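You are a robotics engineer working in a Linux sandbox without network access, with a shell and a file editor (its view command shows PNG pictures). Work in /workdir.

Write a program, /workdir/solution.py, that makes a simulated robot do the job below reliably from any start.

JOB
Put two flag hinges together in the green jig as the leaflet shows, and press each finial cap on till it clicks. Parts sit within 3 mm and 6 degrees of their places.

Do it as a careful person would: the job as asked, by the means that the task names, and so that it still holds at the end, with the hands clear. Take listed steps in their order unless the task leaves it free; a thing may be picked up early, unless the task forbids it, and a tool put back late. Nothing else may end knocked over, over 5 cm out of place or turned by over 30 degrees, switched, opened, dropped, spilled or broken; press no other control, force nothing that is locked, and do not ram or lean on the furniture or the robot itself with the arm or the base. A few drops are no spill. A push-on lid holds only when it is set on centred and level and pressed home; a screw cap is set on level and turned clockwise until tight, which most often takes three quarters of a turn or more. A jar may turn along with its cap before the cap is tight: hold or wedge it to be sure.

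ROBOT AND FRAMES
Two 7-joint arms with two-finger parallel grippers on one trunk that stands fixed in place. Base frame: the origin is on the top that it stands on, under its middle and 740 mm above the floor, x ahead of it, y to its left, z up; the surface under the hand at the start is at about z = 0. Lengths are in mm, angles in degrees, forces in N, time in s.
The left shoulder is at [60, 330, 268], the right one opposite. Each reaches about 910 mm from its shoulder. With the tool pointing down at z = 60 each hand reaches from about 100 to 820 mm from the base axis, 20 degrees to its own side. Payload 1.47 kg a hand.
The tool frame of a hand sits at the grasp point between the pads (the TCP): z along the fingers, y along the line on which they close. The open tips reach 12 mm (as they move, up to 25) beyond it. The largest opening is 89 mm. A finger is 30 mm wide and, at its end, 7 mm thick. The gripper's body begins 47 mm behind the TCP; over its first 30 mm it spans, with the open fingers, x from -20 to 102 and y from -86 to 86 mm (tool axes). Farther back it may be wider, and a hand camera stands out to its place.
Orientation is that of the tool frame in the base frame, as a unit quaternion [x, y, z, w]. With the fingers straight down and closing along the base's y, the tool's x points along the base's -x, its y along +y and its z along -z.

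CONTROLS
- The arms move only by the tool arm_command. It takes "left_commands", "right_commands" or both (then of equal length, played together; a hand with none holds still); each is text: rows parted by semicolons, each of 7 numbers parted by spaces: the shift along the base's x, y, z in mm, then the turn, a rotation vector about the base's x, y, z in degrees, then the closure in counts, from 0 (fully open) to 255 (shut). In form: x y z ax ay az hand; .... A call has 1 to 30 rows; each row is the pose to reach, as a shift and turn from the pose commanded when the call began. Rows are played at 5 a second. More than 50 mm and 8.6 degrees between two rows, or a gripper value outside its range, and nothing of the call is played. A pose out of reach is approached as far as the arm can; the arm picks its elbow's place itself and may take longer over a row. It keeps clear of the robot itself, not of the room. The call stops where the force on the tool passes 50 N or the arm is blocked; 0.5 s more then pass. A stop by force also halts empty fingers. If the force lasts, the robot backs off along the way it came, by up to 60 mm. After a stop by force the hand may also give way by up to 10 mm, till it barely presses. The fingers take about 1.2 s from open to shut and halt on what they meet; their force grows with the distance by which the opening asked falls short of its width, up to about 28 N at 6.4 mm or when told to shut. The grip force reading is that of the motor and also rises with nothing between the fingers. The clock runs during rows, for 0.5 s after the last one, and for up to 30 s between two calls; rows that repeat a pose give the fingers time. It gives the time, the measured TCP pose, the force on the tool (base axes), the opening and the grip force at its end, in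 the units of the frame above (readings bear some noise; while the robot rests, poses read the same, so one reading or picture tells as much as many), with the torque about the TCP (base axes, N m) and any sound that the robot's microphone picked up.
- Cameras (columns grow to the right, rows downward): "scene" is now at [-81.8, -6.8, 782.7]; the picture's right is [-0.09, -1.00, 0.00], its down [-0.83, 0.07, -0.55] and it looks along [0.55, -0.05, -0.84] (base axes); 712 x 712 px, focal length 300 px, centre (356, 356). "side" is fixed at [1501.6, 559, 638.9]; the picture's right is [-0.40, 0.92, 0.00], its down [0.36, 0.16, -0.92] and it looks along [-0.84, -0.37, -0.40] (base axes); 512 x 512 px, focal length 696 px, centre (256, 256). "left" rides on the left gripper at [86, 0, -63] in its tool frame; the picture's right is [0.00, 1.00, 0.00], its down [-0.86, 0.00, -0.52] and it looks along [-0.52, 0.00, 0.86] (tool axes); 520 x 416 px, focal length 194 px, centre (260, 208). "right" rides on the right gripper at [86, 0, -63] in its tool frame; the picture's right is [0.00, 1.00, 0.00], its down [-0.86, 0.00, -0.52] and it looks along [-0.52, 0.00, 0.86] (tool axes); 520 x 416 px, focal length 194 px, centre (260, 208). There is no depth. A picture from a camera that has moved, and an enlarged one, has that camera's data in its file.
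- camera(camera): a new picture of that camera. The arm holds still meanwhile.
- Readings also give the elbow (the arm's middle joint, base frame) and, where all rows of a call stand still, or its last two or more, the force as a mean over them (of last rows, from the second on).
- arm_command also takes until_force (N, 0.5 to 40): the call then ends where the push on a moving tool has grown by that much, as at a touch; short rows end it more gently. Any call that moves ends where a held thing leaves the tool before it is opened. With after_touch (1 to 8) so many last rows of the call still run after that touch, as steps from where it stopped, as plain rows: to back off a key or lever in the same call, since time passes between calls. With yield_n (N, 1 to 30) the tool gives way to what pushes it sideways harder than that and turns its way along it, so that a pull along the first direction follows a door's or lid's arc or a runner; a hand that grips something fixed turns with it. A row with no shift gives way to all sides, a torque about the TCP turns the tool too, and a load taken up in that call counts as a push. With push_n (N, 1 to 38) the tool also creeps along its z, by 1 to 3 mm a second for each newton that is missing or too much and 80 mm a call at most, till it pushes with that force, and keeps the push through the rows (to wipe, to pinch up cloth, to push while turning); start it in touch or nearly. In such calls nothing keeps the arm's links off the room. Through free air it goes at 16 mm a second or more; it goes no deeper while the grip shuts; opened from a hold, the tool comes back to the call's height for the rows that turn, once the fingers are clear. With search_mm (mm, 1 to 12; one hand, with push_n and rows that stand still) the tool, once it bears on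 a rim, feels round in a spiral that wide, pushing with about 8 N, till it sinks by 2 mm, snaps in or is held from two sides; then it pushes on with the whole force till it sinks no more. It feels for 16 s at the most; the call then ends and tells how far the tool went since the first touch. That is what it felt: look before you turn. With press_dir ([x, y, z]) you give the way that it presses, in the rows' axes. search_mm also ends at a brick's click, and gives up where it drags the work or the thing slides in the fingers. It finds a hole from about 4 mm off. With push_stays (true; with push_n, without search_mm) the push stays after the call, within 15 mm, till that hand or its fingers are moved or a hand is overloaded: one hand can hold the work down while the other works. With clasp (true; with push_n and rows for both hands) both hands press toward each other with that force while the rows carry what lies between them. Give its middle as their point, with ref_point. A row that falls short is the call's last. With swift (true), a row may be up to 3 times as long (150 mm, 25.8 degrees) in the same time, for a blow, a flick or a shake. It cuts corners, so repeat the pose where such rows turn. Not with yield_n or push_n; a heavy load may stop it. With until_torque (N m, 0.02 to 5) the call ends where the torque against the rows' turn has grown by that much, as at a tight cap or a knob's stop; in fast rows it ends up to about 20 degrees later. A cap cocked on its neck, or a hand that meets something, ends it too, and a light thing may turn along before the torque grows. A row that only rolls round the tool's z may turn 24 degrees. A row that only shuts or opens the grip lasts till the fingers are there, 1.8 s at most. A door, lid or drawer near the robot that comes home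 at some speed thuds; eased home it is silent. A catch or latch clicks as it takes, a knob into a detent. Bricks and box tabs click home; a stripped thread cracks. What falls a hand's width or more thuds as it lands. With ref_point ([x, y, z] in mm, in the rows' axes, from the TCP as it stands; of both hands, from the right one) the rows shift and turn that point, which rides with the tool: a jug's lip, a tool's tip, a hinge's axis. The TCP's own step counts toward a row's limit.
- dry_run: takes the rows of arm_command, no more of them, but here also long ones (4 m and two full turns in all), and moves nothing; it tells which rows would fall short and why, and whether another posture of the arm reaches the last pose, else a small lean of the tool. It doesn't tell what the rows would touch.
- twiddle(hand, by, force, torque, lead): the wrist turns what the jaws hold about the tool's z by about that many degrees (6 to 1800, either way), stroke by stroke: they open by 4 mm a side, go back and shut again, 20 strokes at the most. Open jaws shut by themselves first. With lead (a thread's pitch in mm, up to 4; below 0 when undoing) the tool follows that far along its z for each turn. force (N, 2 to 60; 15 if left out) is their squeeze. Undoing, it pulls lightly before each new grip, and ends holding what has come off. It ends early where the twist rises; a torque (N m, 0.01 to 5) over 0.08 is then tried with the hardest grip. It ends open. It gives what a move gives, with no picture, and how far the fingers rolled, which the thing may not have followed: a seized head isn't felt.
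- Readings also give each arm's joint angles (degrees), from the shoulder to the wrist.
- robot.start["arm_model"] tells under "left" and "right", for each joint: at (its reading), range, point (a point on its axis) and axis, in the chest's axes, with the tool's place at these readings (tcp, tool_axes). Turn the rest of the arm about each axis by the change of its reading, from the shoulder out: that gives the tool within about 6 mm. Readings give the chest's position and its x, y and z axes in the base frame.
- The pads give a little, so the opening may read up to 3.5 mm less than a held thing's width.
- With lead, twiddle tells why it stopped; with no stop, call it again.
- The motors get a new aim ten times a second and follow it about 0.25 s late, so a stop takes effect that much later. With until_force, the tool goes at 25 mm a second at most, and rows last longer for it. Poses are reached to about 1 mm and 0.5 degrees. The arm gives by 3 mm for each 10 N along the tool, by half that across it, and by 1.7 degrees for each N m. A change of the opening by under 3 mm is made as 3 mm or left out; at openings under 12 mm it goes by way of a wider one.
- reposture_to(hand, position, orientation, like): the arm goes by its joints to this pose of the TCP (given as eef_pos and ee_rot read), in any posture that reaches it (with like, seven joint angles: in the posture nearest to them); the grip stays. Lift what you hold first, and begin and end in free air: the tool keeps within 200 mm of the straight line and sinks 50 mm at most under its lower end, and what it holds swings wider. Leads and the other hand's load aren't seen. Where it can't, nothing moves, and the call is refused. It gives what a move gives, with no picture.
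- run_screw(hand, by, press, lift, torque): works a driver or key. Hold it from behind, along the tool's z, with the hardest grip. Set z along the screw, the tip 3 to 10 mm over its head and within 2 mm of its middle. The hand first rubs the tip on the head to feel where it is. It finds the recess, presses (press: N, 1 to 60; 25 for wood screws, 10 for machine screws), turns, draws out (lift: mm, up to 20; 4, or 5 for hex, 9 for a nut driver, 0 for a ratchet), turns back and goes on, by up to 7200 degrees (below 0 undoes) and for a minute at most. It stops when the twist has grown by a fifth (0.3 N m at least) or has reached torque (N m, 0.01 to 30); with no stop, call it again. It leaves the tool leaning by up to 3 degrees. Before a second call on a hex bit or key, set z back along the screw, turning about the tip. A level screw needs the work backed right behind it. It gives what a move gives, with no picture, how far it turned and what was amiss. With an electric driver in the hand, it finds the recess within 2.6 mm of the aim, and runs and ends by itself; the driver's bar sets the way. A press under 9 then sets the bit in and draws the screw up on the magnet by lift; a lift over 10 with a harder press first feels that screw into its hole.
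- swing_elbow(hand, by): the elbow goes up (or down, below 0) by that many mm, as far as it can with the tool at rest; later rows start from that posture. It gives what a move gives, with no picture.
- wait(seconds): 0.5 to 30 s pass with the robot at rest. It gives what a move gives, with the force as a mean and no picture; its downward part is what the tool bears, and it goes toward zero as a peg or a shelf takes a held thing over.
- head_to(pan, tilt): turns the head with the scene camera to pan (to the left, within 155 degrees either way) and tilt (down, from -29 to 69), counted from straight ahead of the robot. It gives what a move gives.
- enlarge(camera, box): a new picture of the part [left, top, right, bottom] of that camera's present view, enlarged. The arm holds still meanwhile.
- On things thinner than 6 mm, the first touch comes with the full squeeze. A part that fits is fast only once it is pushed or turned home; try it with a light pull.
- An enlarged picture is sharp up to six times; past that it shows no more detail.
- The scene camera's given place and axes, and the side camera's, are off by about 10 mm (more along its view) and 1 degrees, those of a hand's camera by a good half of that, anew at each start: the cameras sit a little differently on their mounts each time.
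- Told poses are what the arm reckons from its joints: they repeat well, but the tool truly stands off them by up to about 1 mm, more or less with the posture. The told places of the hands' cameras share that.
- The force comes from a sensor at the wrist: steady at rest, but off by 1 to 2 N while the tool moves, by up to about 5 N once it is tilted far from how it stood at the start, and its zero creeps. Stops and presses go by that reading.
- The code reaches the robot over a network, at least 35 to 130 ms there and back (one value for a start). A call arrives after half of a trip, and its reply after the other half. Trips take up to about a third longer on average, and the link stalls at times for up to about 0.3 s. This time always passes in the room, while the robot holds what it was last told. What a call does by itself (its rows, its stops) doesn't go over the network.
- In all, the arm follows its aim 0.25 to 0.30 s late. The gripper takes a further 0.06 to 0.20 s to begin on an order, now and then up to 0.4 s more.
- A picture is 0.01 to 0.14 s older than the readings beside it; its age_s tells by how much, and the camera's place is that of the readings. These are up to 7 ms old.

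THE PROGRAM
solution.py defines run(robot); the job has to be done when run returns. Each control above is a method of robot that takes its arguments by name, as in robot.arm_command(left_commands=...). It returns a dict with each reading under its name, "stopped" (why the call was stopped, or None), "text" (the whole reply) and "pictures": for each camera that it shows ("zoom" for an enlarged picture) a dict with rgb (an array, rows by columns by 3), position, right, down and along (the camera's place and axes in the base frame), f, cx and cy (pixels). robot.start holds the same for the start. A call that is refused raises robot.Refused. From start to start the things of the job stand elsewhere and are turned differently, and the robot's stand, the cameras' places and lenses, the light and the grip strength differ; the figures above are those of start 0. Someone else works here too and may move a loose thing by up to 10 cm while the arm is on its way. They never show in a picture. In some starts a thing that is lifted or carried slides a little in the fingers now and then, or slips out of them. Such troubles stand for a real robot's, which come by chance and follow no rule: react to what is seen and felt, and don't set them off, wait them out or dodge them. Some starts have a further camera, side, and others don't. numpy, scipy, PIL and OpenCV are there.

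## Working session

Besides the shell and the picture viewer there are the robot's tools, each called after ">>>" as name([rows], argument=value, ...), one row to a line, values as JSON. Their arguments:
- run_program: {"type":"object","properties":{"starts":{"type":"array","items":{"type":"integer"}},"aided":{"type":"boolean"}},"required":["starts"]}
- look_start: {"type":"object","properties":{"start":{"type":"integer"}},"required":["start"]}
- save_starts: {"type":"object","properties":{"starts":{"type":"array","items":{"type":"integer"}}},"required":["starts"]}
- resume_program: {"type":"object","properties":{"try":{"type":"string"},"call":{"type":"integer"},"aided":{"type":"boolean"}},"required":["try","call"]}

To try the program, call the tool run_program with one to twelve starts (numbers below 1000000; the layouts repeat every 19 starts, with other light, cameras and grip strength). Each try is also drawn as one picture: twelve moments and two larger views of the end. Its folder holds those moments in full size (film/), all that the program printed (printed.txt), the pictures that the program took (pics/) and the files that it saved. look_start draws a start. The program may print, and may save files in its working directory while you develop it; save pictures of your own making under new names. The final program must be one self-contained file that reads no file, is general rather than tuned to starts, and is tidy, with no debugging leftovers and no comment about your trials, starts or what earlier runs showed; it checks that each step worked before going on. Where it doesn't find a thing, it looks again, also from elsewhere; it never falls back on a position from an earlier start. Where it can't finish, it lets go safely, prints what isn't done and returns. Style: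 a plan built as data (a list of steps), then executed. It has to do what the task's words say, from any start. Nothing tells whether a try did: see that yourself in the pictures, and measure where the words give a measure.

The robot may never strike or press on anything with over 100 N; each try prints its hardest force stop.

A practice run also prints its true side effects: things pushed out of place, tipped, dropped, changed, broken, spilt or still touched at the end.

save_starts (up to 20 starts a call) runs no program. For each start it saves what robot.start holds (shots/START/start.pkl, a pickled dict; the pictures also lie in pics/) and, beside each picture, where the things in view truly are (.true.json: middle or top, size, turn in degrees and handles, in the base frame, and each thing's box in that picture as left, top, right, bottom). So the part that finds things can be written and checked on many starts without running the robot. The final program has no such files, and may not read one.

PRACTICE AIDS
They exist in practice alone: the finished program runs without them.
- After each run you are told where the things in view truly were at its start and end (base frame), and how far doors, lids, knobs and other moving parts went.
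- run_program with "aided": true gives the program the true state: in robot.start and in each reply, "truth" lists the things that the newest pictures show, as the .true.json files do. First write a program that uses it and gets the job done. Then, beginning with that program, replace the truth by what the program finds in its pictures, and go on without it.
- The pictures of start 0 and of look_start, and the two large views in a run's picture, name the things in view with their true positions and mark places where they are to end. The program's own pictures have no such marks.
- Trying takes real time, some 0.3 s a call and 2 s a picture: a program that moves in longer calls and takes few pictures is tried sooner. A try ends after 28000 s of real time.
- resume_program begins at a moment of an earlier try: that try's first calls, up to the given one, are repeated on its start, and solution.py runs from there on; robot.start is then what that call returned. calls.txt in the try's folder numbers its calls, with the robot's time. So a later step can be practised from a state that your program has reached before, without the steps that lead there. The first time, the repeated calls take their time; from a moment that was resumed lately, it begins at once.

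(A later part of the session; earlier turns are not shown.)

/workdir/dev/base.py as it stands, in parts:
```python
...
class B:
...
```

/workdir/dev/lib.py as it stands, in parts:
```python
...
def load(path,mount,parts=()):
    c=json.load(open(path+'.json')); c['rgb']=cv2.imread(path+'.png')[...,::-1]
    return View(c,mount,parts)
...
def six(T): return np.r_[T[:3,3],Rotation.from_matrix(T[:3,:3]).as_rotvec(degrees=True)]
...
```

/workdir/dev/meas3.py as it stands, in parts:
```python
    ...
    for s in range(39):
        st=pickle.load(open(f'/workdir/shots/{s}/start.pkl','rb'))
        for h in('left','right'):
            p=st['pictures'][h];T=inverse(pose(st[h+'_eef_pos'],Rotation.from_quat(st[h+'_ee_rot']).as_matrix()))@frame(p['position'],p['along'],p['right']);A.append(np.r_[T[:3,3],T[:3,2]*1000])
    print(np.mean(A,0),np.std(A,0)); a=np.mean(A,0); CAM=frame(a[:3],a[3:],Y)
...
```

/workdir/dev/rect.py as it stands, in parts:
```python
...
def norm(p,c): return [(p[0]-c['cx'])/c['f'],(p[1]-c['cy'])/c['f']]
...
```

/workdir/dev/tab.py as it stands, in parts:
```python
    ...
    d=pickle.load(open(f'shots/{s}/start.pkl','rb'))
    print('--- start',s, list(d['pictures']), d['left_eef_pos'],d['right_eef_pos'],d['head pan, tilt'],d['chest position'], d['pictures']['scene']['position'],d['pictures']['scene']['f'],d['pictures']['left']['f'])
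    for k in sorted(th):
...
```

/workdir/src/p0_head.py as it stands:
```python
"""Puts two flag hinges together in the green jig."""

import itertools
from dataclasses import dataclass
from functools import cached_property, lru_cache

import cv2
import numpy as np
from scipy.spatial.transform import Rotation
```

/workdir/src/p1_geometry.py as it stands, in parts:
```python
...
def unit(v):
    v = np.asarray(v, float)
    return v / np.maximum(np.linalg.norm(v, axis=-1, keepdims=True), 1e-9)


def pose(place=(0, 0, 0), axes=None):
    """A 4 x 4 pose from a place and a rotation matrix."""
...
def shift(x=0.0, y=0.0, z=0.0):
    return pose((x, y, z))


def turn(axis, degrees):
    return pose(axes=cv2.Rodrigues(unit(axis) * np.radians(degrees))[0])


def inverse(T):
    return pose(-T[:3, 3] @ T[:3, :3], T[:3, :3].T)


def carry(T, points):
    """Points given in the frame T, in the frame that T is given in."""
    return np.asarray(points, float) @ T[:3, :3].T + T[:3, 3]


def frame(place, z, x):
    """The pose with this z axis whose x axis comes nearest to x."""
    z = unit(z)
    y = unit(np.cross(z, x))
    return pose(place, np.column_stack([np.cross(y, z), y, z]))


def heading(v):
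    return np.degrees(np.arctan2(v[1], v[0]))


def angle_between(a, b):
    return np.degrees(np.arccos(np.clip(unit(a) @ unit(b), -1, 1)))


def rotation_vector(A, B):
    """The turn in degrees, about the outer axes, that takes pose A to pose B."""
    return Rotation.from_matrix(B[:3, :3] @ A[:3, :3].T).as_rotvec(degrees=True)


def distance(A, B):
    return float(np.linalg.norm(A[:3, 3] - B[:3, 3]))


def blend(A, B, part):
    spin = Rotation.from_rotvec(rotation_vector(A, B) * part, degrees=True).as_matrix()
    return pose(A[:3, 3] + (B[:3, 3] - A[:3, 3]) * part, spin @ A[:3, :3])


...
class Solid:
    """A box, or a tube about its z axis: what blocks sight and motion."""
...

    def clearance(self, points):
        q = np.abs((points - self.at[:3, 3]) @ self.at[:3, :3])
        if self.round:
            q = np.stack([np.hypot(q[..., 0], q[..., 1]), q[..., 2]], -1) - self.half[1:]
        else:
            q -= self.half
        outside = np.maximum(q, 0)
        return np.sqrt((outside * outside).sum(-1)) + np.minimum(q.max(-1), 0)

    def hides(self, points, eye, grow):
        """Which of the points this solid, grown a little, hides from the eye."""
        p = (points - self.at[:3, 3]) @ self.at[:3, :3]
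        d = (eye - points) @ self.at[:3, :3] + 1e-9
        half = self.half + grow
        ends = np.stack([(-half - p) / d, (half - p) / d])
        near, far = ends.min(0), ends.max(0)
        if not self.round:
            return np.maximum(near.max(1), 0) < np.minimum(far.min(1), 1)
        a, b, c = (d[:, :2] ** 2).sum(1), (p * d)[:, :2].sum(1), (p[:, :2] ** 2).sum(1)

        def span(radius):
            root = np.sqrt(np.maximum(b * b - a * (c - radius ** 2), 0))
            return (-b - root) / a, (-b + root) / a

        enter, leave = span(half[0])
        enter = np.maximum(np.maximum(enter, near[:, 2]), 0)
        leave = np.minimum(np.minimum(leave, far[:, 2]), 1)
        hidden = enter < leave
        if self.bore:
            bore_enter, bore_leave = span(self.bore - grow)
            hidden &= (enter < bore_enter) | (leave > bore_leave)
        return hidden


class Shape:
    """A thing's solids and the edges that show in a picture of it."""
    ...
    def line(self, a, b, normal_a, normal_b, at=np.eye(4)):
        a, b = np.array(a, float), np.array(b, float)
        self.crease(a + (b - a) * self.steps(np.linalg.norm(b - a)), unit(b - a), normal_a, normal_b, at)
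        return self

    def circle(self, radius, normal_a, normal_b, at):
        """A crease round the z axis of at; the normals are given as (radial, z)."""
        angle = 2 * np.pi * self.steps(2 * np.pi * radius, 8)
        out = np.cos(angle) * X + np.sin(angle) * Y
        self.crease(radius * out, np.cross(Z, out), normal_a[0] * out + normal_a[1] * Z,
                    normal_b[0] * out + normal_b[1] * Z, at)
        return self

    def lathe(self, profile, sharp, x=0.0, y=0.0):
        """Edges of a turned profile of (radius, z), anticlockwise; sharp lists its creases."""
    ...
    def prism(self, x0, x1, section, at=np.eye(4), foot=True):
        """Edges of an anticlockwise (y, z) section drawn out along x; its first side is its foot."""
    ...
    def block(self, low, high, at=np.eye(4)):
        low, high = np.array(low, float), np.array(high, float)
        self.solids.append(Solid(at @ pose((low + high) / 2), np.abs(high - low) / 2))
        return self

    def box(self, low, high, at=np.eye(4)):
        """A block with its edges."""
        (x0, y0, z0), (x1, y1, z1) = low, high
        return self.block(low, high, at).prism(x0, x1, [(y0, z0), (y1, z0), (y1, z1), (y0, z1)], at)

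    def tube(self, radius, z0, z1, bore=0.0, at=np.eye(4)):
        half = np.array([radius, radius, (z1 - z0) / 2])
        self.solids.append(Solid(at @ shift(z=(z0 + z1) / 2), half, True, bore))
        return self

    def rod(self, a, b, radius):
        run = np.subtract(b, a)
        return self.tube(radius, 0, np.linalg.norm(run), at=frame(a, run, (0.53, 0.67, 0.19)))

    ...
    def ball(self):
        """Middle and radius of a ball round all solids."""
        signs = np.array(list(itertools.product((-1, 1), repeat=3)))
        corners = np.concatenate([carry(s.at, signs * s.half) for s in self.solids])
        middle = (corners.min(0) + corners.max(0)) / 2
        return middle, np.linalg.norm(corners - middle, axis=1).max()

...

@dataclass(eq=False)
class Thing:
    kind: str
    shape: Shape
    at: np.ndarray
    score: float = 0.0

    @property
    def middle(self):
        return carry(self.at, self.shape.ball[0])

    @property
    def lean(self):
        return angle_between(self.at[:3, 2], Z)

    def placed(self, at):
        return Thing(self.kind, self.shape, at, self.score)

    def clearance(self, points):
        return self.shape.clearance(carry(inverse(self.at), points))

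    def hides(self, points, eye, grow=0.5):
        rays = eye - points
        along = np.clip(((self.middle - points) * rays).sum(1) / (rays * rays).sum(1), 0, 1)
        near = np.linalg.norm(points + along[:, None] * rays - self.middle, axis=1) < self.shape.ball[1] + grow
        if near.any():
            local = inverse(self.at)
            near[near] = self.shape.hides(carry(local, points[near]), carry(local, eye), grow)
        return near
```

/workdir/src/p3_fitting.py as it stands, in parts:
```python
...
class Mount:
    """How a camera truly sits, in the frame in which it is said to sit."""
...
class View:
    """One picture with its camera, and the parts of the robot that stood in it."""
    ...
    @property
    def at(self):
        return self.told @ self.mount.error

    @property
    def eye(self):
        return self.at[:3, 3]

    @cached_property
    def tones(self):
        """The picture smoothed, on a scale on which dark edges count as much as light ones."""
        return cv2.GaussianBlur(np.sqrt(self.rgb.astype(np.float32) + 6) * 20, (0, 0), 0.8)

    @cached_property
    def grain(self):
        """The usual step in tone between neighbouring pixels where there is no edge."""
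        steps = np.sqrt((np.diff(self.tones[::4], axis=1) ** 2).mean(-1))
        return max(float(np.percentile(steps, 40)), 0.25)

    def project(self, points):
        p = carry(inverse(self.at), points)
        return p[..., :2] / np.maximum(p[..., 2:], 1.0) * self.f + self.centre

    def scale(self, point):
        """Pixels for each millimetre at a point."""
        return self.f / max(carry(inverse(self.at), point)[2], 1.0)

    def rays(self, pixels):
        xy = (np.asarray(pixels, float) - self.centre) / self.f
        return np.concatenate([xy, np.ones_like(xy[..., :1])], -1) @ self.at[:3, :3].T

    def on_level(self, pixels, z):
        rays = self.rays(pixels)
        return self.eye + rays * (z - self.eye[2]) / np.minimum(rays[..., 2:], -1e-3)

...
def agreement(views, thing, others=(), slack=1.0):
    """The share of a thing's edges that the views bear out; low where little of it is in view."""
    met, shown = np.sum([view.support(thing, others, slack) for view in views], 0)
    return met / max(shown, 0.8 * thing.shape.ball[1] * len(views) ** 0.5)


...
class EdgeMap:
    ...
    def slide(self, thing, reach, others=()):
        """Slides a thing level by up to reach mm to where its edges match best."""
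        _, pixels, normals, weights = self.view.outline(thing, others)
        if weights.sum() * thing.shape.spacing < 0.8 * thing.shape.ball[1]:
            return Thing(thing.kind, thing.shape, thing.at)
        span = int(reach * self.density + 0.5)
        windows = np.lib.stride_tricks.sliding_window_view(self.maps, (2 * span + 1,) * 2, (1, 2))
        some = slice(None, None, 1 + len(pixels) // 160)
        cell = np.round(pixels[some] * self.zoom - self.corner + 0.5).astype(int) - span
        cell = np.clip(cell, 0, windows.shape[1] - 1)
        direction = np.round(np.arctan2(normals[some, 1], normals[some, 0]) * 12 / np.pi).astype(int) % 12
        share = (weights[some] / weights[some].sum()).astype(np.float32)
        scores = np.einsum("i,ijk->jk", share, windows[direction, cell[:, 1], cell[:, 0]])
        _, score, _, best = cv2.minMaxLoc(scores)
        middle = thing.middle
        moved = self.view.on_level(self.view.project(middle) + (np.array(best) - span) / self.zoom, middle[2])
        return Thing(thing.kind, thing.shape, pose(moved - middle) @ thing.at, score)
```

```bash
cd /workdir && python3 - <<'E'
s=open('src/p1_geometry.py').read()
s=s.replace('''    def hides(self, points, eye, grow):
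        """Which of the points this solid''','''    def skin(self, spacing):
        """Points all over its surface, no farther apart than spacing."""
        ticks = [np.linspace(-1, 1, max(int(np.ceil(2 * h / spacing)), 2 * self.round) + 1) for h in self.half]
        grid = np.stack(np.meshgrid(*ticks), -1).reshape(-1, 3)
        grid = grid[np.abs(grid).max(1) > 0.999]
        if self.round:
            grid[:, :2] = unit(grid[:, :2]) * np.abs(grid[:, :2]).max(1, keepdims=True)
        return carry(self.at, grid * self.half)

    def hides(self, points, eye, grow):
        """Which of the points this solid''')
a=s.index('    @cached_property\n    def ball'); b=s.index('    def clearance(self, points):\n        return np.min')
s=s[:a]+'''    @cached_property
    def bounds(self):
        """The box round all solids."""
        signs = np.array(list(itertools.product((-1, 1), repeat=3)))
        corners = np.concatenate([carry(s.at, signs * s.half) for s in self.solids])
        return Solid(pose((corners.min(0) + corners.max(0)) / 2), np.ptp(corners, axis=0) / 2)

    @cached_property
    def radius(self):
        return float(np.linalg.norm(self.bounds.half))

    @lru_cache(maxsize=64)
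    def skin(self, spacing):
        return np.concatenate([s.skin(spacing) for s in self.solids])

'''+s[b:]
a=s.index('@dataclass(eq=False)\nclass Thing')
s=s[:a]+'''@dataclass(eq=False)
class Kind:
    """What is known of a sort of thing. A part's frame lies at the middle of its axis, z along it."""
    name: str
    shape: Shape
    count: int = 1
    height: float = 0.0
    reversible: bool = False                    # it is the same either way up
    round: bool = False                         # it is the same at any turn about its axis
    rests: tuple = ()                           # its poses at rest on a top, the upright one first


@dataclass(eq=False)
class Thing:
    kind: Kind
    at: np.ndarray
    score: float = 0.0

    @property
    def shape(self):
        return self.kind.shape

    @property
    def middle(self):
        return carry(self.at, self.shape.bounds.at[:3, 3])

    def placed(self, at):
        return Thing(self.kind, at, self.score)

    def clearance(self, points):
        return self.shape.clearance(carry(inverse(self.at), points))

    def hides(self, points, eye, grow=0.5):
        rays, middle = eye - points, self.middle
        along = np.clip(((middle - points) * rays).sum(1) / (rays * rays).sum(1), 0, 1)
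        near = np.linalg.norm(points + along[:, None] * rays - middle, axis=1) < self.shape.radius + grow
        if near.any():
            local = inverse(self.at)
            near[near] = self.shape.hides(carry(local, points[near]), carry(local, eye), grow)
        return near
'''
open('src/p1_geometry.py','w').write(s)
s=open('src/p3_fitting.py').read()
s=s.replace('thing.shape.ball[1]','thing.shape.radius').replace('Thing(thing.kind, thing.shape, ','Thing(thing.kind, ')
open('src/p3_fitting.py','w').write(s)
E
cat > src/p2_shapes.py <<'E'


# ---------------------------------------------------------------- the things of the job

JIG_TOP, SOCKET_FLOOR, SOCKET_X = 17.0, 8.0, 68.0
PIN_HEAD = 10.0
PIN_HOLES, WASHER_PEGS = [(-72, -35, 4), (-22, -35, 4)], [(30, -35, 26), (78, -35, 26)]


def jig_shape():
    shape = Shape(3).box((-140, -32, 0), (140, 32, JIG_TOP))
    for end in (np.eye(4), turn(Z, 180)):
        for x0, x1 in ((108, 126), (-126, -108)):
            shape.block((x0, 2, JIG_TOP), (x1, 11, 30), end).block((x0, 4.2, JIG_TOP), (x1, 11, 34), end)
            shape.prism(x0, x1, [(2, JIG_TOP), (11, JIG_TOP), (11, 34), (4.2, 34), (2, 30)], end)
        shape.block((-28, 2, JIG_TOP), (28, 11, 78), end).block((-28, 4.2, JIG_TOP), (28, 11, 82), end)
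        shape.circle(9.4, (0, 1), (-1, 0), end @ shift(SOCKET_X, 0, JIG_TOP))
        for y in (-22, 22):
            shape.circle(6.4, (0, 1), (1, 0), end @ shift(128, y, 18.5))
    half = [(11, JIG_TOP), (11, 82), (4.2, 82), (2, 78), (2, 64.5)]
    shape.prism(-28, 28, [(-11, JIG_TOP), *half, *((-y, z) for y, z in half[:0:-1])])
    return shape.block((-28, -11, JIG_TOP), (28, 11, 64.5))


def pin_board_shape():
    shape = Shape(3).box((-100, -70, 0), (100, 70, 16))
    for x, y, _ in PIN_HOLES:
        shape.circle(10, (0, 1), (-1, 0), shift(x, y, 16))
    for x, y, z in WASHER_PEGS:
        shape.tube(8, 16, z, at=shift(x, y)).tube(4.5, z, 33, at=shift(x, y))
        shape.circle(4.5, (0, 1), (1, 0), shift(x, y, 33))
    return shape


def leaf_board_shape():
    shape = Shape(3).box((-100, -70, 0), (100, 70, 12))
    for x, y in itertools.product((-75, 20), (-40, 40)):
        shape.tube(4, 12, 26, at=shift(x, y)).lathe([(0, 12), (4, 12), (4, 26), (0, 26)], [1, 2], x, y)
    return shape


def leaflet_shape():
    shape = Shape(6).box((-210, 0, 0), (210, 3, 297), shift(0, -96, 2) @ turn(X, -28))
    return shape.block((-210, -90, 0), (210, 97, 3)).block((-30, 0, 0), (30, 97, 170))


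def pin_shape():
    foot, neck, tip = -55.5, PIN_HEAD - 55.5, 55.5
    profile = [(0, foot), (8.5, foot), (9, foot + 0.5), (9, neck - 0.5), (8.5, neck), (5, neck),
               (5, tip - 1.6), (3.5, tip), (0, tip)]
    shape = Shape(1.2).tube(9, foot + 0.5, neck - 0.5).tube(8.5, foot, neck)
    return shape.tube(5, neck, tip - 1.6).tube(3.5, tip - 1.6, tip).lathe(profile, [2, 3, 5, 6, 7])


def leaf_shape():
    shape = Shape(1.2).tube(9, -20, 20, 6.1).tube(9, -19.2, 19.2, 5.3).box((8.8, -1.5, -20), (56, 1.5, 20))
    shape.lathe([(6.1, -20), (9, -20), (9, 20), (6.1, 20), (5.3, 19.2), (5.3, -19.2)], range(6))
    for (x, z), side in itertools.product([(29, 0), (43, 11), (43, -11)], (-1, 1)):
        shape.circle(2.95, (0, 1), (-1, 0), shift(x, 1.5 * side, z) @ turn(X, -90 * side))
    return shape


def ring_shape():
    half = [(11, 1.73), (11, 3.5), (10.5, 4), (6.1, 4), (5.3, 3.2)]
    shape = Shape(1.2).tube(10.5, -4, 4, 6.1).tube(11, -3.5, 3.5, 6.1).tube(11, -3.2, 3.2, 5.3)
    return shape.lathe([*half, *((r, -z) for r, z in half[::-1])], range(10))


def washer_shape():
    return Shape(1.2).tube(11, -2, 2, 5.9).lathe([(5.9, -2), (11, -2), (11, 2), (5.9, 2)], range(4))


def cap_shape():
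    profile = [(6.1, -14), (9, -14), (9, -5), (9, -0.3), (4.7, 1.5), (6.8, 4.2), (7.5, 7), (6.9, 9.8),
               (5.15, 12.4), (0, 14), (0, -4), (6.1, -4)]
    shape = Shape(1.2).tube(9, -14, -0.3).tube(4.7, -0.3, 12.4).tube(6.8, 4.2, 9.8).tube(2, 12, 14)
    return shape.lathe(profile, range(4))


def trunk_shape():
    """The robot's fixed parts: the camera mast and the feet of both arms."""
    shape = Shape(1).tube(52, 0, 86).block((-135, -28, 84), (71, 28, 107)).block((-135, -40, 48), (0, 60, 107))
    shape.rod((0, 0, 106), (-165, 0, 700), 24).tube(110, 660, 840, at=shift(-140, 0))
    for y in (-330, 330):
        shape.tube(65, 0, 12, at=shift(60, y)).tube(52, 0, 200, at=shift(60, y))
        shape.block((-55, y - 28, 0), (60, y + 28, 70))
    return shape


def finger_reach(gap):
    """How far the fingertips stand beyond the TCP at this opening."""
    return np.sqrt(55 ** 2 - (gap / 2 - 9) ** 2) - 29.9


def finger_frames(gap):
    """Each finger's frame: at its tip, in its pad's face, with y outward."""
    return [pose((0, side * gap / 2, finger_reach(gap)), np.diag([1.0, side, 1.0])) for side in (-1, 1)]


@lru_cache(maxsize=64)
def fingers_shape(gap):
    shape = Shape(0.7).line((19, -20, -47.12), (19, 20, -47.12), X, X)
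    for at in finger_frames(gap):
        shape.block((-15, 0, -38.5), (15, 2, -1.42), at).block((-15.6, 2, -40), (15.6, 6.9, -2.4), at)
        shape.block((-12.5, 2, -2.4), (12.5, 6.9, 0), at).block((-8, 6.9, -40), (8, 13.8, -6.5), at)
        shape.line((-15, 0, -35), (-15, 0, -5), -Y, -Y, at).line((-11, 0, -1.42), (11, 0, -1.42), -Y, -Y, at)
        shape.line((15.6, 2.5, -2.38), (15.6, 5.5, -2.38), X, X, at).line((16, 6.9, -30), (16, 6.9, -4), X, X, at)
        shape.line((-16, 2.5, -40), (-16, 4, -40), -Z, -Z, at).line((16, 2.5, -40.1), (16, 5.5, -40.1), -Z, -Z, at)
        shape.line((8, 13.8, -30), (8, 13.8, -11), X, X, at)
    return shape


@lru_cache(maxsize=64)
def gripper_shape(gap):
    """The gripper behind its fingers, with its camera."""
    knuckle = 53 + 0.4 * gap
    shape = Shape(1).block((-17, -knuckle, -100), (17, knuckle, finger_reach(gap) - 64))
    for at in finger_frames(gap):
        shape.block((-14, 5, -52), (14, 22, -40.5), at).block((-17, 5, -66), (17, 36, -50), at)
    shape.block((-19, -45, -77), (19, 45, -47.2)).block((-30, -52, -110), (30, 52, -77))
    shape.block((-39, -52, -150), (39, 52, -110)).block((-56, -17, -121), (-30, 17, -82))
    shape.block((88, -16, -103), (106, 16, -63)).block((70, -16, -106), (112, 16, -76))
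    return shape.block((38, -16, -132), (70, 16, -92))


def on_side(height, slope=0.0):
    """At rest with the axis along x, sloping down by some degrees."""
    return shift(z=height) @ turn(Y, 90 + slope)


JIG = Kind("jig", jig_shape())
PIN_BOARD = Kind("pin board", pin_board_shape())
LEAF_BOARD = Kind("leaf board", leaf_board_shape())
LEAFLET = Kind("leaflet", leaflet_shape())
TRUNK = Thing(Kind("trunk", trunk_shape()), np.eye(4))

PIN = Kind("pin", pin_shape(), 2, 111, round=True, rests=(shift(z=55.5), on_side(7.1, 2.3)))
LEAF = Kind("leaf", leaf_shape(), 4, 40, reversible=True, rests=(shift(z=20), on_side(9) @ turn(Z, 82.3)))
RING = Kind("thrust ring", ring_shape(), 2, 8, reversible=True, round=True, rests=(shift(z=4), on_side(11)))
WASHER = Kind("washer", washer_shape(), 2, 4, reversible=True, round=True, rests=(shift(z=2), on_side(11)))
CAP = Kind("cap", cap_shape(), 2, 28, round=True, rests=(shift(z=14), on_side(9)))
PARTS = (PIN, LEAF, RING, WASHER, CAP)
E
python3 - <<'E'
exec(open('/workdir/dev/lib.py').read())
st=pickle.load(open('shots/0/start.pkl','rb'))
m=st['arm_model']['left']; P=np.array(m['point']);A=np.array(m['axis'])
print(np.linalg.norm(np.diff(np.vstack([P,m['tcp']]),axis=0),axis=1)); print(P[0],[(P[i+1]-P[i])@A[i+1] for i in range(6)])
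print(len(fingers_shape(30).skin(4)),len(gripper_shape(30).skin(10)),len(LEAF.shape.skin(6)))
print(np.array([[*pickle.load(open(f'shots/{s}/start.pkl','rb'))[h+'_eef_pos']] for s in range(39) for h in('left','right')]).T[2].round())
E
```

```text
[  0.   293.07  52.56 351.17   0.   123.19 149.8 ]
[ 60. 330.   0.] [np.float64(0.0), np.float64(-293.06708), np.float64(0.010639999999963765), np.float64(-342.51781000000005), np.float64(0.0), np.float64(-96.99324)]
1212 1638 352
[340. 321. 335. 327. 364. 290. 381. 284. 344. 283. 318. 357. 295. 273. 343. 368. 352. 276. 336. 317. 341. 306. 311. 338. 348. 354. 349. 284. 337. 375. 361. 370. 288.
 370. 273. 318. 329. 321. 318. 354. 343. 284. 288. 373. 328. 287. 282. 359. 322. 296. 335. 328. 343. 340. 357. 339. 305. 329. 329. 285. 324. 281. 272. 357. 294. 306.
 282. 282. 282. 332. 320. 368. 284. 280. 357. 361. 370. 275.]
```

```bash
cd /workdir && python3 - <<'E'
s=open('src/p1_geometry.py').read()
s+='''

def obstacle(shape, at=np.eye(4)):
    return Thing(Kind("robot", shape), at)


def clearance(points, obstacles, enough):
    """Each point's distance from the table and the obstacles; exact only up to enough."""
    found = points[..., 2].copy()
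    for thing in obstacles:
        local, box = carry(inverse(thing.at), points), thing.shape.bounds
        near = (np.abs(local - box.at[:3, 3]) < box.half + enough).all(-1)
        if near.any():
            found[near] = np.minimum(found[near], thing.shape.clearance(local[near]))
    return found


class Cloud:
    """Points on a moving body, in groups that each need so much room."""

    def __init__(self, *groups):
        self.points = np.concatenate([points for points, _ in groups])
        self.needs = np.concatenate([np.full(len(points), need) for points, need in groups])
        cells, cell_of = np.unique(np.round(self.points / 16), axis=0, return_inverse=True)
        self.cells, self.cell_of = 16 * cells, cell_of.ravel()

    def room(self, poses, obstacles, enough):
        """The room that is to spare at each pose, up to enough."""
        axes, places = poses[:, :3, :3], poses[:, :3, 3]
        enough_for_all = enough + self.needs.max()
        coarse = clearance(self.cells @ axes.transpose(0, 2, 1) + places[:, None], obstacles, enough_for_all + 14)
        i, j = np.nonzero(coarse[:, self.cell_of] - 14 - self.needs < enough)
        points = np.einsum("nij,nj->ni", axes[i], self.points[j]) + places[i]
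        room = np.full(len(poses), float(enough))
        np.minimum.at(room, i, clearance(points, obstacles, enough_for_all) - self.needs[j])
        return room
'''
open('src/p1_geometry.py','w').write(s)
s=open('src/p2_shapes.py').read()
a=s.index('def trunk_shape');b=s.index('def finger_reach')
s=s[:a]+'''def trunk_shapes():
    """The robot's fixed parts: the camera mast and the feet of both arms."""
    yield Shape(1).tube(52, 0, 86).block((-135, -28, 84), (71, 28, 107)).block((-135, -40, 48), (0, 60, 107))
    yield Shape(1).rod((0, 0, 106), (-165, 0, 700), 24).tube(110, 660, 840, at=shift(-140, 0))
    for y in (-330, 330):
        foot = Shape(1).tube(65, 0, 12, at=shift(60, y)).tube(52, 0, 200, at=shift(60, y))
        yield foot.block((-55, y - 28, 0), (60, y + 28, 70))


'''+s[b:]
s=s.replace('TRUNK = Thing(Kind("trunk", trunk_shape()), np.eye(4))','TRUNK = [obstacle(shape) for shape in trunk_shapes()]')
open('src/p2_shapes.py','w').write(s)
E
cat > src/p5_robot.py <<'E'


# ---------------------------------------------------------------- the robot

WIDEST = 88.9
HAND_CAMERA = np.array([86.0, 0.0, -63.0])


class Trouble(Exception):
    """A step did not work out."""


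class Chain:
    """The kinematics of one arm, for many postures at a time."""

    def __init__(self, start, side):
        model, origin, axes = start["arm_model"][side], start["chest position"], np.array(start["chest axes"])
        self.zero = np.array(model["at"], float)
        self.points = np.array(model["point"]) @ axes + origin
        self.axes = unit(np.array(model["axis"]) @ axes)
        self.crosses = [np.cross(np.eye(3), axis) for axis in self.axes]
        tool_axes = np.array(model["tool_axes"]) @ axes
        self.tool = frame(np.array(model["tcp"]) @ axes + origin, tool_axes[2], tool_axes[0])
        self.shoulder = self.points[1]
        low, high = np.array(model["range"], float).T
        self.low, self.high = low + [10, 10, 10, 43, 10, 10, 14], high - [10, 10, 10, 14, 10, 25, 14]

    def forward(self, joints):
        """The tool's poses, and a point on each joint's axis and its direction."""
        angles = np.radians(joints - self.zero)[:, :, None, None]
        turned, moved = np.tile(np.eye(3), (len(joints), 1, 1)), np.zeros((len(joints), 3))
        points, axes = [], []
        for j, cross in enumerate(self.crosses):
            points.append(turned @ self.points[j] + moved)
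            axes.append(turned @ self.axes[j])
            turned = turned @ (np.eye(3) + np.sin(angles[:, j]) * cross + (1 - np.cos(angles[:, j])) * (cross @ cross))
            moved = points[-1] - turned @ self.points[j]
        poses = np.tile(np.eye(4), (len(joints), 1, 1))
        poses[:, :3, :3], poses[:, :3, 3] = turned, moved
        return poses @ self.tool, np.stack(points, 1), np.stack(axes, 1)

    def solve(self, poses, seeds):
        """Postures near the seeds for these poses, and which of them get there."""
        joints = np.array(seeds, float)
        ease = np.array([1, 1, 0.1, 1, 1, 1, 1])
        open_ = np.arange(len(joints))
        for _ in range(40):
            at, points, axes = self.forward(joints[open_])
            spin = Rotation.from_matrix(poses[open_, :3, :3] @ at[:, :3, :3].transpose(0, 2, 1)).as_rotvec()
            error = np.hstack([(poses[open_, :3, 3] - at[:, :3, 3]) / 300, spin])
            slopes = np.concatenate([np.cross(axes, at[:, None, :3, 3] - points) / 300, axes], 2) * ease[:, None]
            system = slopes.transpose(0, 2, 1) @ slopes + 1e-3 * np.eye(6)
            step = np.degrees(slopes @ np.linalg.solve(system, error[..., None]))[..., 0] * ease
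            moved = joints[open_] + step * 20 / np.maximum(np.abs(step).max(1, keepdims=True), 20)
            moved[:, 6] = (moved[:, 6] + 180) % 360 - 180
            moved[:, :6] = np.clip(moved[:, :6], self.low[:6], self.high[:6])
            joints[open_] = moved
            open_ = open_[np.abs(error).max(1) > 1e-3]
            if not len(open_):
                break
        reached = (joints[:, 6] > self.low[6]) & (joints[:, 6] < self.high[6])
        reached[open_] = False
        return joints, reached

    def seeds(self, poses, swing=0.0):
        """Postures that face these poses with the elbow up, swung aside by some degrees."""
        seeds = np.tile([0, 0, swing, 110, 0, 70, 0.0], (len(poses), 1))
        seeds[:, 0] = heading((poses[:, :3, 3] - self.shoulder).T) * self.axes[0, 2] - swing
        return seeds

    def links(self, joints):
        """The links as rods, from the shoulder out: both ends for each posture, and the radius."""
        tool, p, axes = self.forward(joints)
        along = axes[:, 4] * np.sign(((p[:, 3] - p[:, 4]) * axes[:, 4]).sum(1, keepdims=True))
        flange, back = tool[:, :3, 3] - 150 * tool[:, :3, 2], -tool[:, :3, 2]
        return [(p[:, 1] - 50 * axes[:, 1], p[:, 1] + 50 * axes[:, 1], 68),
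                (p[:, 1], p[:, 2], 72),
                (p[:, 3] - 45 * axes[:, 3], p[:, 3] + 45 * axes[:, 3], 62),
                (p[:, 4] + 290 * along, p[:, 4], 56),
                (p[:, 5] - 45 * axes[:, 5], p[:, 5] + 45 * axes[:, 5], 50),
                (flange + 25 * back, flange + 100 * back, 52)]


class Arm:
    """One arm with its gripper and camera."""

    def __init__(self, rig, side):
        self.rig, self.side = rig, side
        self.chain = Chain(rig.robot.start, side)
        self.mount = Mount()
        self.closure = 0
        self.load = None        # the part in its fingers, in the tool frame

    def reading(self, name):
        return np.array(self.rig.readings[f"{self.side}_{name}"], float)

    @property
    def at(self):
        return pose(self.reading("eef_pos"), Rotation.from_quat(self.reading("ee_rot")).as_matrix())

    @property
    def joints(self):
        return self.reading("joint angles")

    @property
    def gap(self):
        return float(self.reading("finger_gap"))

    def body(self):
        """The arm as it stands, from the shoulder out to the fingers."""
        rods = [Shape(1).rod(a[0] - 0.7 * r * unit(b - a)[0], b[0] + 0.7 * r * unit(b - a)[0], r)
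                for a, b, r in self.chain.links(self.joints[None])]
        return [*map(obstacle, rods), obstacle(gripper_shape(round(self.gap)), self.at),
                obstacle(fingers_shape(self.gap), self.at)]

    def play(self, poses, **options):
        """Moves through the poses; tells why it stopped early, if it did."""
        for first in range(0, len(poses), 30):
            start = poses[first - 1] if first else self.at
            rows = [(*(p[:3, 3] - start[:3, 3]), *rotation_vector(start, p)) for p in poses[first:first + 30]]
            text = "; ".join(" ".join(f"{v:.2f}" for v in row) + f" {self.closure}" for row in rows)
            stopped = self.rig.call("arm_command", **{f"{self.side}_commands": text}, **options)
            if stopped:
                return stopped
        return None

    def line(self, target, step=25.0, **options):
        """Moves straight to a pose, by step mm a row."""
        return self.play(between(self.at, target, step), **options)

    def set_gap(self, gap):
        self.closure = int(np.clip(round(255 * (1 - gap / WIDEST)), 0, 255))
        return self.play([self.at])

    def swing(self, joints, target):
        """Goes by the joints to a pose."""
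        return self.rig.call("reposture_to", hand=self.side, position=target[:3, 3].tolist(), like=joints.tolist(),
                             orientation=Rotation.from_matrix(target[:3, :3]).as_quat().tolist())

    def view(self, point=None, radius=None):
        """A picture from the hand's camera: all of it, or enlarged to so many mm round a point."""
        if point is None:
            picture = self.rig.robot.camera(camera=self.side)["pictures"][self.side]
        else:
            whole = View(self.rig.robot.start["pictures"][self.side], self.mount)
            whole.told = self.at @ inverse(self.rig.first_poses[self.side]) @ whole.told
            half = whole.size / 2 * np.clip(2 * radius * whole.scale(point) / whole.size[1], 1 / 6, 1)
            middle = np.clip(whole.project(point), half, whole.size - half)
            box = np.round([*(middle - half), *(middle + half)]).astype(int).tolist()
            picture = self.rig.robot.enlarge(camera=self.side, box=box)["pictures"]["zoom"]
        return View(picture, self.mount, self.rig.bodies())


class Rig:
    """The robot, with its latest readings."""

    def __init__(self, robot):
        self.robot = robot
        self.readings = dict(robot.start)
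        self.arms = [Arm(self, "left"), Arm(self, "right")]
        self.first_poses = {arm.side: arm.at for arm in self.arms}

    def call(self, control, **arguments):
        try:
            self.readings.update(getattr(self.robot, control)(**arguments))
        except self.robot.Refused as refusal:
            return f"refused: {refusal}"
        return self.readings["stopped"]

    def other(self, arm):
        return self.arms[arm is self.arms[0]]

    def bodies(self):
        return [*TRUNK, *self.arms[0].body(), *self.arms[1].body()]

    def scene(self):
        return View(self.robot.camera(camera="scene")["pictures"]["scene"], Mount())
E
python3 - <<'E'
s=open('/workdir/src/p1_geometry.py').read()
a=s.index('def blend');b=s.index('@dataclass\nclass Solid')
s=s[:a]+'''def between(A, B, step):
    """Poses on the straight way from A to B, at most step mm and 8 degrees apart; the last is B."""
    spin = rotation_vector(A, B)
    count = max(1, int(np.ceil(max(distance(A, B) / step, np.linalg.norm(spin) / 8))))
    return [pose(A[:3, 3] + (B[:3, 3] - A[:3, 3]) * part, cv2.Rodrigues(np.radians(spin * part))[0] @ A[:3, :3])
            for part in np.arange(1, count + 1) / count]


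'''+s[b:]
open('/workdir/src/p1_geometry.py','w').write(s)
exec(open('/workdir/dev/lib.py').read())
# camera told pose vs readings at rest; fk vs readings
for s in (19,25,31):
    st=pickle.load(open(f'/workdir/shots/{s}/start.pkl','rb'))
    log,_=pickle.load(open(f'/workdir/data/{s}/log.pkl','rb'));r=log[-1]
    c=json.load(open(sorted(glob.glob(f'/workdir/data/{s}/pics/*_zoom.json'))[-1]))
    T=pose(r['right_eef_pos'],Rotation.from_quat(r['right_ee_rot']).as_matrix())
    print(c if s==19 else '',r['right_ee_rot'],six(inverse(T)@frame(c['position'],c['along'],c['right'])), six(inverse(T)@Chain(st,'right').forward(np.array([r['right_joint angles']]))[0][0]))
print(r['text'])
E
```

```text
{'position': [-282.5, -616.8, 462.8], 'right': [-0.6416, 0.7671, -0.0], 'down': [0.6556, 0.5484, 0.519], 'along': [0.3981, 0.333, -0.8548], 'f': 457.6, 'cx': 0.0, 'cy': -52.0, 'age_s': 0.116} [-0.342, 0.94, 0.0, 0.002] [ 86.33   0.34 -63.13 -24.38 -24.29  87.69] [-0.11 -0.41  0.   -0.01  0.06 -0.04]
 [-0.342, 0.94, 0.0, 0.001] [ 86.15   0.27 -63.16 -24.47 -24.44  87.49] [-0.01 -0.37  0.33  0.02 -0.03 -0.12]
 [-0.342, 0.94, 0.001, 0.002] [ 85.45  -0.11 -63.28 -24.23 -24.4   87.57] [-0.27 -0.11  0.31  0.09  0.01 -0.01]
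time_s: 24.8
left_eef_pos: [-215.9, 561.5, 400.1]
left_ee_rot: [0.341, 0.94, 0.0, 0.002]
left_contact_force: [-0.6, 0.1, -0.2]
left_mean force: [-0.39, 0.05, -0.23]
left_moment: [-0.01, -0.08, -0.01]
left_finger_gap: 23.1
left_gripper_force: 0.0
left_joint angles: [-135.3, -20.9, -3.6, 109.3, -1.2, 91.8, 1.5]
left_elbow: [97.0, 289.1, 560.0]
right_eef_pos: [-215.8, -561.5, 399.6]
right_ee_rot: [-0.342, 0.94, 0.001, 0.002]
right_contact_force: [0.1, -0.2, 0.2]
right_mean force: [0.01, -0.1, 0.05]
right_moment: [0.03, 0.01, -0.01]
right_finger_gap: 22.8
right_gripper_force: 0.1
right_joint angles: [-135.0, -21.0, -3.8, 109.5, -1.3, 91.7, 1.4]
right_elbow: [96.9, -288.1, 559.9]
chest position: [0.0, 0.0, 268.0]
chest axes: [[1.0, 0.0, 0.0], [0.0, 1.0, 0.0], [0.0, 0.0, 1.0]]
head pan, tilt: [22.1, 60.1]
```

```bash
cd /workdir && head -c 900 data/19/calls.txt; echo; ls runs/005_start0
```

```text
1 1.3 s arm_command
2 6.4 s reposture_to
3 7.5 s arm_command
4 12.2 s reposture_to
5 12.3 s camera
6 12.5 s enlarge
7 12.6 s enlarge
8 12.8 s enlarge
9 13.0 s enlarge
10 13.1 s enlarge
11 13.2 s enlarge
12 13.4 s enlarge
13 13.5 s enlarge
14 13.7 s enlarge
15 13.8 s enlarge
16 14.0 s enlarge
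17 14.2 s enlarge
18 14.3 s enlarge
19 14.5 s enlarge
20 14.6 s enlarge
21 14.7 s enlarge
22 14.9 s enlarge
23 15.1 s enlarge
24 15.2 s enlarge
25 15.4 s enlarge
26 15.6 s enlarge
27 15.7 s enlarge
28 15.9 s enlarge
29 16.0 s enlarge
30 16.2 s enlarge
31 16.4 s enlarge
32 16.5 s enlarge
33 16.7 s enlarge
34 16.8 s enlarge
35 17.0 s enlarge
36 17.2 s enlarge
37 17.3 s enlarge
38 17.5 s enlarge
39 17.6 s enlarge
40 17.8 s enlarge
41 17.9 s enlarge
42 18.9 s arm_command
43 20.0 s wait
44 20.1 s enlarge
45 20.3 s enlarge
46 22.1 s arm_command
47 23.3 s wait
48 23.4 s enlarge
49 23.6 s enlarge
50 24.5 s a
calls.txt
film
film.png
log.pkl
pics
printed.txt
solution.py
```

```bash
cd /workdir && cat > src/p6_motion.py <<'E'


# ---------------------------------------------------------------- moving clear of things

SPARE = 22.0            # the room that a hand keeps on its way through the air
HIGH = 400.0            # a TCP height at which the hand clears all that stands on the table


@lru_cache(maxsize=64)
def hand_cloud(gap):
    return Cloud(*hand_points(gap))


def hand_points(gap):
    return (fingers_shape(gap).skin(5), 0.0), (gripper_shape(gap).skin(10), 4.0)


def pointing_down(place, degrees):
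    return frame(place, -Z, turn(Z, degrees)[:3, 0])


class Mover:
    """Finds postures and ways that keep an arm clear of the things on the bench, and goes them."""

    def __init__(self, rig, bench):
        self.rig, self.bench = rig, bench
        self.working = list(rig.arms)       # the arms that are not parked

    def parking(self, arm):
        side = np.sign(arm.chain.shoulder[1])
        return pointing_down(arm.chain.shoulder * [1, 1, 0] + [-100, 280 * side, HIGH], 110 * side)

    def obstacles(self, arm):
        """All that is in this arm's way while the other one is parked."""
        other = self.rig.other(arm)
        hand = self.parking(other)[:3, 3]
        parked = Shape(1).tube(135, 160, 640, at=pose(other.chain.shoulder * [1, 1, 0])).rod(hand, hand + 300 * Z, 130)
        return [*TRUNK, obstacle(parked), *self.bench.things]

    def hand_room(self, arm, cloud, poses, enough):
        shoulder = obstacle(Shape(1).tube(112, -110, 75), pose(arm.chain.shoulder))
        return cloud.room(np.asarray(poses), [shoulder, *self.obstacles(arm)], enough)

    def link_room(self, arm, joints):
        rods = arm.chain.links(joints)[1:]
        shares = [(0.35, 0.5, 0.67, 0.83, 1), (0, 1), np.linspace(0, 1, 8), (0, 0.5, 1), (0, 0.5, 1)]
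        beads = [(a + (b - a) * share, radius) for (a, b, radius), some in zip(rods, shares) for share in some]
        points, radii = map(np.array, zip(*beads))
        return (clearance(points, self.obstacles(arm), 110) - radii[:, None]).min(0)

    def postures(self, arm, poses, costs):
        """Those poses that the arm can take, the cheapest first: pose, joints and cost."""
        if not len(poses):
            return
        for swings in ((0,), (-45, 45), (-85, 85)):
            every = np.concatenate([poses] * len(swings))
            joints, reached = arm.chain.solve(every, np.concatenate([arm.chain.seeds(poses, s) for s in swings]))
            if not reached.any():
                continue
            every, joints = every[reached], joints[reached]
            room = self.link_room(arm, joints)
            margin = np.minimum(joints - arm.chain.low, arm.chain.high - joints).min(1)
            total = (np.tile(costs, len(swings))[reached] + np.abs(joints - arm.joints).max(1) / 120
                     + np.abs(joints[:, 2]) / 30 + np.maximum(15 - margin, 0) / 8 + np.maximum(35 - room, 0) / 10)
            for i in np.argsort(total):
                if room[i] > 8:
                    yield every[i], joints[i], total[i]

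    def follow(self, arm, poses, joints):
        """The postures for poses near one that the arm takes with these joints; None if one is out of reach."""
        found, reached = arm.chain.solve(np.asarray(poses), np.tile(joints, (len(poses), 1)))
        good = reached.all() and np.abs(found - joints).max() < 60 and self.link_room(arm, found).min() > 4
        return found if good else None

    def is_clear(self, arm, cloud, stops):
        """Whether the way by the joints through these postures is clear."""
        joints = np.concatenate([np.linspace(a, b, int((np.abs(b - a) / [2, 2, 2, 2, 4, 4, 6]).max()) + 2)
                                 for a, b in zip(stops, stops[1:])])
        poses = arm.chain.forward(joints)[0]
        gone = np.cumsum(np.linalg.norm(np.diff(poses[:, :3, 3], axis=0, prepend=poses[:1, :3, 3]), axis=1))

        def enough(room):
            near_ends = np.minimum(0.7 * room[0] + 0.1 * gone, 0.7 * room[-1] + 0.1 * (gone[-1] - gone))
            return (room >= np.minimum(np.minimum(near_ends, room[0] - 1 + 0.1 * gone), SPARE)).all()

        return enough(self.link_room(arm, joints)) and enough(self.hand_room(arm, cloud, poses, SPARE + 10))

    def raised(self, arm, joints, height):
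        """A posture like this one with the hand at least so high, drawn in where it has to be."""
        at = arm.chain.forward(joints[None])[0][0]
        if at[2, 3] > height - 20:
            return []
        inward = unit((arm.chain.shoulder - at[:3, 3]) * [1, 1, 0])
        poses = np.array([pose((height - at[2, 3]) * Z + drawn * inward) @ at for drawn in (0, 50, -50, 120, -120)])
        found, reached = arm.chain.solve(poses, np.tile(joints, (len(poses), 1)))
        return list(found[reached][:1])

    def upright(self, arm, joints):
        """The posture that faces the same way, with the hand high and pointing down."""
        facing = heading(arm.chain.forward(joints[None])[1][0, 5] - arm.chain.shoulder) * arm.chain.axes[0, 2]
        return np.array([np.clip(facing, -160, 160), -20, 0, 103, 0, 99, joints[6]])

    def ways(self, arm, start, goal):
        """Ways from one posture to another, the lowest first."""
        for height in (0, 150, 200, 250, 320, 390, 460):
            up, down = self.raised(arm, start, height), self.raised(arm, goal, height)
            if up or down or not height:
                yield [start, *up, *down, goal]
        for first, last in itertools.product((0, 250, 400), repeat=2):
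            up, down = self.raised(arm, start, first), self.raised(arm, goal, last)
            yield [start, *up, self.upright(arm, start), self.upright(arm, goal), *down, goal]

    def go(self, arm, target, joints):
        """Takes the hand through the air to a pose, in about this posture."""
        groups = list(hand_points(round(arm.gap)))
        if arm.load:
            groups.append((carry(arm.load.at, arm.load.shape.skin(8)), 0.0))
        cloud = Cloud(*groups)
        stops = next((way for way in self.ways(arm, arm.joints, joints) if self.is_clear(arm, cloud, way)), None)
        if stops is None:
            raise Trouble(f"the {arm.side} arm has no clear way")
        hops = [hop for a, b in zip(stops, stops[1:]) for hop in np.linspace(a, b, int(abs(b - a)[0] / 80) + 2)[1:]]
        for hop in hops:
            stopped = arm.swing(hop, target if hop is hops[-1] else arm.chain.forward(hop[None])[0][0])
            if stopped:
                raise Trouble(f"the {arm.side} arm stopped on its way: {stopped}")

    def park(self, arm):
        if arm in self.working:
            target = self.parking(arm)[None]
            self.go(arm, target[0], arm.chain.solve(target, arm.chain.seeds(target))[0][0])
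            self.working.remove(arm)

    def travel(self, arm, target, joints):
        """Parks the other arm and takes this one to a pose."""
        self.park(self.rig.other(arm))
        self.working = [arm]
        self.go(arm, target, joints)

    def lookouts(self, arm, point, away, shun):
        """Poses from which the hand's camera sees a point from so far, with what each costs."""
        sights = [(turn(Z, azimuth) @ turn(Y, lean))[:3, 2] for lean, count in ((0, 1), (18, 6), (34, 8), (50, 10))
                  for azimuth in np.arange(count) * 360 / count]
        poses, costs = [], []
        for sight in sights:
            eye = point + away * sight
            ring = point + 30 * sight + 25 * np.array([X, -X, Y, -Y, 0 * X])
            hidden = np.any([thing.hides(ring, eye) for thing in self.obstacles(arm)], 0).mean()
            stale = sum(angle_between(sight, old - point) < 20 for old in shun)
            for spin in range(0, 360, 45):
                poses.append(frame(eye, -sight, turn(Z, spin)[:3, 0]) @ turn(Y, 8) @ pose(-HAND_CAMERA))
                costs.append(angle_between(sight, Z) / 10 + 12 * hidden + 6 * stale)
        poses, costs = np.array(poses), np.array(costs)
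        clear = self.hand_room(arm, hand_cloud(round(arm.gap)), poses, SPARE + 1) > SPARE
        return poses[clear], costs[clear] + 3 * (arm not in self.working)

    def face(self, point, away, shun=()):
        """Brings a hand's camera to bear on a point, if it can from elsewhere than the eyes to shun."""
        options = [(cost, arm, target, joints) for arm in self.rig.arms for target, joints, cost in
                   itertools.islice(self.postures(arm, *self.lookouts(arm, point, away, shun)), 2)]
        for _, arm, target, joints in sorted(options, key=lambda option: option[0]):
            with suppress(Trouble):
                self.travel(arm, target, joints)
                return arm
        raise Trouble("no camera can be brought to bear on the place")
E
sed -i 's/^from dataclasses/from contextlib import suppress\nfrom dataclasses/' src/p0_head.py
cat > dev/rec.py <<'E'


# ---- development recorder
import pickle, time, contextlib, traceback
np.set_printoptions(precision=2, suppress=True, linewidth=170)
def six(T): return np.r_[T[:3,3],Rotation.from_matrix(T[:3,:3]).as_rotvec(degrees=True)]
class Recorder:
    def __init__(s, robot):
        s._r=robot; s.start=robot.start; s.Refused=robot.Refused; s.n=0; s.f=open('rec.pkl','wb'); s.c=open('cmds.txt','w')
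        pickle.dump(robot.start,s.f); s.truth=None
    def __getattr__(s, name):
        def call(**kw):
            try: r=getattr(s._r,name)(**kw)
            except s.Refused as e:
                pickle.dump((name,kw,str(e)),s.f); print('REFUSED',name,str(e)[:200]); raise
            s.n+=1
            if r.get('truth'): s.truth=r['truth']
            slim={**r,'pictures':{k:{**p,'rgb':cv2.imencode('.png',p['rgb'],[cv2.IMWRITE_PNG_COMPRESSION,1])[1]} for k,p in r.get('pictures',{}).items()}}
            pickle.dump((name,kw,slim),s.f); s.f.flush()
            h=kw.get('hand') or ('left' if 'left_commands' in kw else 'right' if 'right_commands' in kw else None)
            if h:
                rows=kw.get(h+'_commands','').split(';')
                extra=[l for l in r['text'].split('\n') if not l.startswith(('left_','right_','time_s','chest','head pan'))]
                print(s.n,r['time_s'],name[:4],h[0],len(rows),rows[-1],{k:v for k,v in kw.items() if k in('until_force','push_n','search_mm','yield_n')} or '','->',r[h+'_eef_pos'],'F',r[h+'_contact_force'],'gap',r[h+'_finger_gap'],r[h+'_gripper_force'],'dq %.0f'%np.abs(np.subtract(kw['like'],r[h+'_joint angles'])).max() if 'like' in kw else '',r['stopped'] or '',extra or '',file=s.c)
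            else: print(s.n,name,kw,file=s.c)
            s.c.flush()
            return r
        return call
def recorded(main):
    def run(robot):
        t=time.time()
        with contextlib.redirect_stdout(open('out.txt','w',buffering=1)):
            try: main(Recorder(robot))
            except Exception: print(traceback.format_exc())
            print('wall %.0f cpu %.0f'%(time.time()-t,time.process_time()))
    return run
E
cat > dev/t_survey.py <<'E'
class _B: things=[]
def main(robot):
    rig=Rig(robot); mv=Mover(rig,_B)
    for arm in rig.arms: arm.line(shift(z=HIGH-arm.at[2,3])@arm.at)
    for arm in rig.arms: mv.park(arm)
    v=rig.scene(); hsv=cv2.cvtColor(v.rgb,cv2.COLOR_RGB2HSV)
    n,l,st,c=cv2.connectedComponentsWithStats(cv2.inRange(hsv,(40,70,20),(85,255,255)))
    P=v.on_level(c,25); size=np.array([s[4]/v.scale(p)**2 for s,p in zip(st,P)])
    i=max(range(1,n),key=lambda i:size[i]*(np.linalg.norm(P[i])<800)); yy,xx=np.nonzero(l==i); Q=v.on_level(np.c_[xx,yy],20)
    ax=np.linalg.eigh(np.cov(Q[:,:2].T))[1][:,1]; J=pose(P[i]*[1,1,0])@turn(Z,heading(ax)); print('jig',six(J),size[i])
    for arm in rig.arms:
        for g in (22,WIDEST):
            arm.set_gap(g)
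            for f in finger_frames(arm.gap): arm.view(carry(arm.at@f,(0,3,-20)),36)
    pts=[carry(J,(x,y,0)) for x in(-450,-225,0,225,450) for y in(-120,120)]
    for p in sorted(pts,key=lambda p:p[1]):
        t=time.process_time()
        try: arm=mv.face(p,470)
        except Trouble as e: print(p,e); continue
        print(robot.n,p,arm.side,arm.at[:3,3],arm.joints,'cpu %.1f'%(time.process_time()-t))
        arm.view(); arm.view(p,180)
run=recorded(main)
E
cat > dev/build.sh <<'E'
#!/bin/sh
# build.sh            -> final file;  build.sh dev/t_x.py -> with recorder and that main
cd /workdir
if [ -z "$1" ]; then cat src/p*.py > solution.py; else cat src/p*.py dev/rec.py "$@" > solution.py; fi
python3 -m py_compile solution.py && rm -rf __pycache__ && wc -l solution.py
E
chmod +x dev/build.sh; python3 - <<'E'
exec(open('/workdir/dev/lib.py').read())
st=pickle.load(open('shots/0/start.pkl','rb'))
for h in('left','right'):
    c=Chain(st,h);print(c.forward(np.array([[0,-20,0,103,0,99,0.]]))[0][0], c.forward(np.array([[0,-20,0,103,0,99,0.]]))[1][0][[2,3,4,6]])
E
```

```text
[[  1.     0.    -0.03 407.15]
 [  0.    -1.     0.   329.92]
 [ -0.03  -0.    -1.   430.61]
 [  0.     0.     0.     1.  ]] [[-40.04 329.87 543.29]
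 [  9.36 329.89 561.26]
 [339.88 329.91 679.9 ]
 [412.4  329.91 580.31]]
[[   1.      0.     -0.03  407.21]
 [   0.     -1.     -0.   -330.13]
 [  -0.03    0.     -1.    430.59]
 [   0.      0.      0.      1.  ]] [[ -39.97 -330.07  543.27]
 [   9.37 -330.1   561.24]
 [ 339.82 -330.12  679.89]
 [ 412.42 -330.11  580.3 ]]
```

```bash
cd /workdir && sed -i 's/103, 0, 99, joints/103, 0, 97, joints/' src/p6_motion.py && cp solution.py dev/probe_old.py && dev/build.sh dev/t_survey.py
```

```text
1067 solution.py
```

>>> run_program(starts=[4], aided=true)

```text
start 4: the program ran to its end; ended at 41 s after 48 calls; force stops 0; side effects: none; picture: runs/008_start4/film.png
truly, at the start (base frame, mm): headed hinge pin middle [259.0, -505.0, 60.0], turned -87.0 degrees; flag leaf middle [97.0, -10.0, 32.0], turned 36.0 degrees; flag leaf middle [227.0, 31.0, 20.0], turned -89.0 degrees; red thrust ring middle [374.0, -207.0, 4.0], turned 171.0 degrees; brass washer middle [264.0, -607.0, 28.0], turned -87.0 degrees; headed hinge pin middle [261.0, -555.0, 60.0], turned -87.0 degrees; flag leaf middle [342.0, -155.0, 20.0], turned -167.0 degrees; flag leaf middle [255.0, -78.0, 12.0], turned 180.0 degrees; red thrust ring middle [339.0, -353.0, 4.0], turned -154.0 degrees; brass washer middle [267.0, -654.0, 28.0], turned -87.0 degrees; black finial cap middle [168.0, -664.0, 9.0], turned -11.0 degrees; black finial cap middle [265.0, -353.0, 26.0], turned 78.0 degrees; wooden pin board middle [298.0, -575.0, 17.0], turned -87.0 degrees
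truly, at the end (base frame, mm): headed hinge pin middle [259.0, -505.0, 60.0], turned -87.0 degrees; flag leaf middle [97.0, -10.0, 32.0], turned 36.0 degrees; flag leaf middle [227.0, 31.0, 20.0], turned -89.0 degrees; red thrust ring middle [374.0, -207.0, 4.0], turned 171.0 degrees; brass washer middle [264.0, -607.0, 28.0], turned -87.0 degrees; headed hinge pin middle [261.0, -555.0, 60.0], turned -87.0 degrees; flag leaf middle [342.0, -155.0, 20.0], turned -167.0 degrees; flag leaf middle [255.0, -78.0, 12.0], turned 180.0 degrees; red thrust ring middle [339.0, -353.0, 4.0], turned -154.0 degrees; brass washer middle [267.0, -654.0, 28.0], turned -87.0 degrees; black finial cap middle [168.0, -664.0, 9.0], turned -11.0 degrees; black finial cap middle [265.0, -353.0, 26.0], turned 78.0 degrees
```

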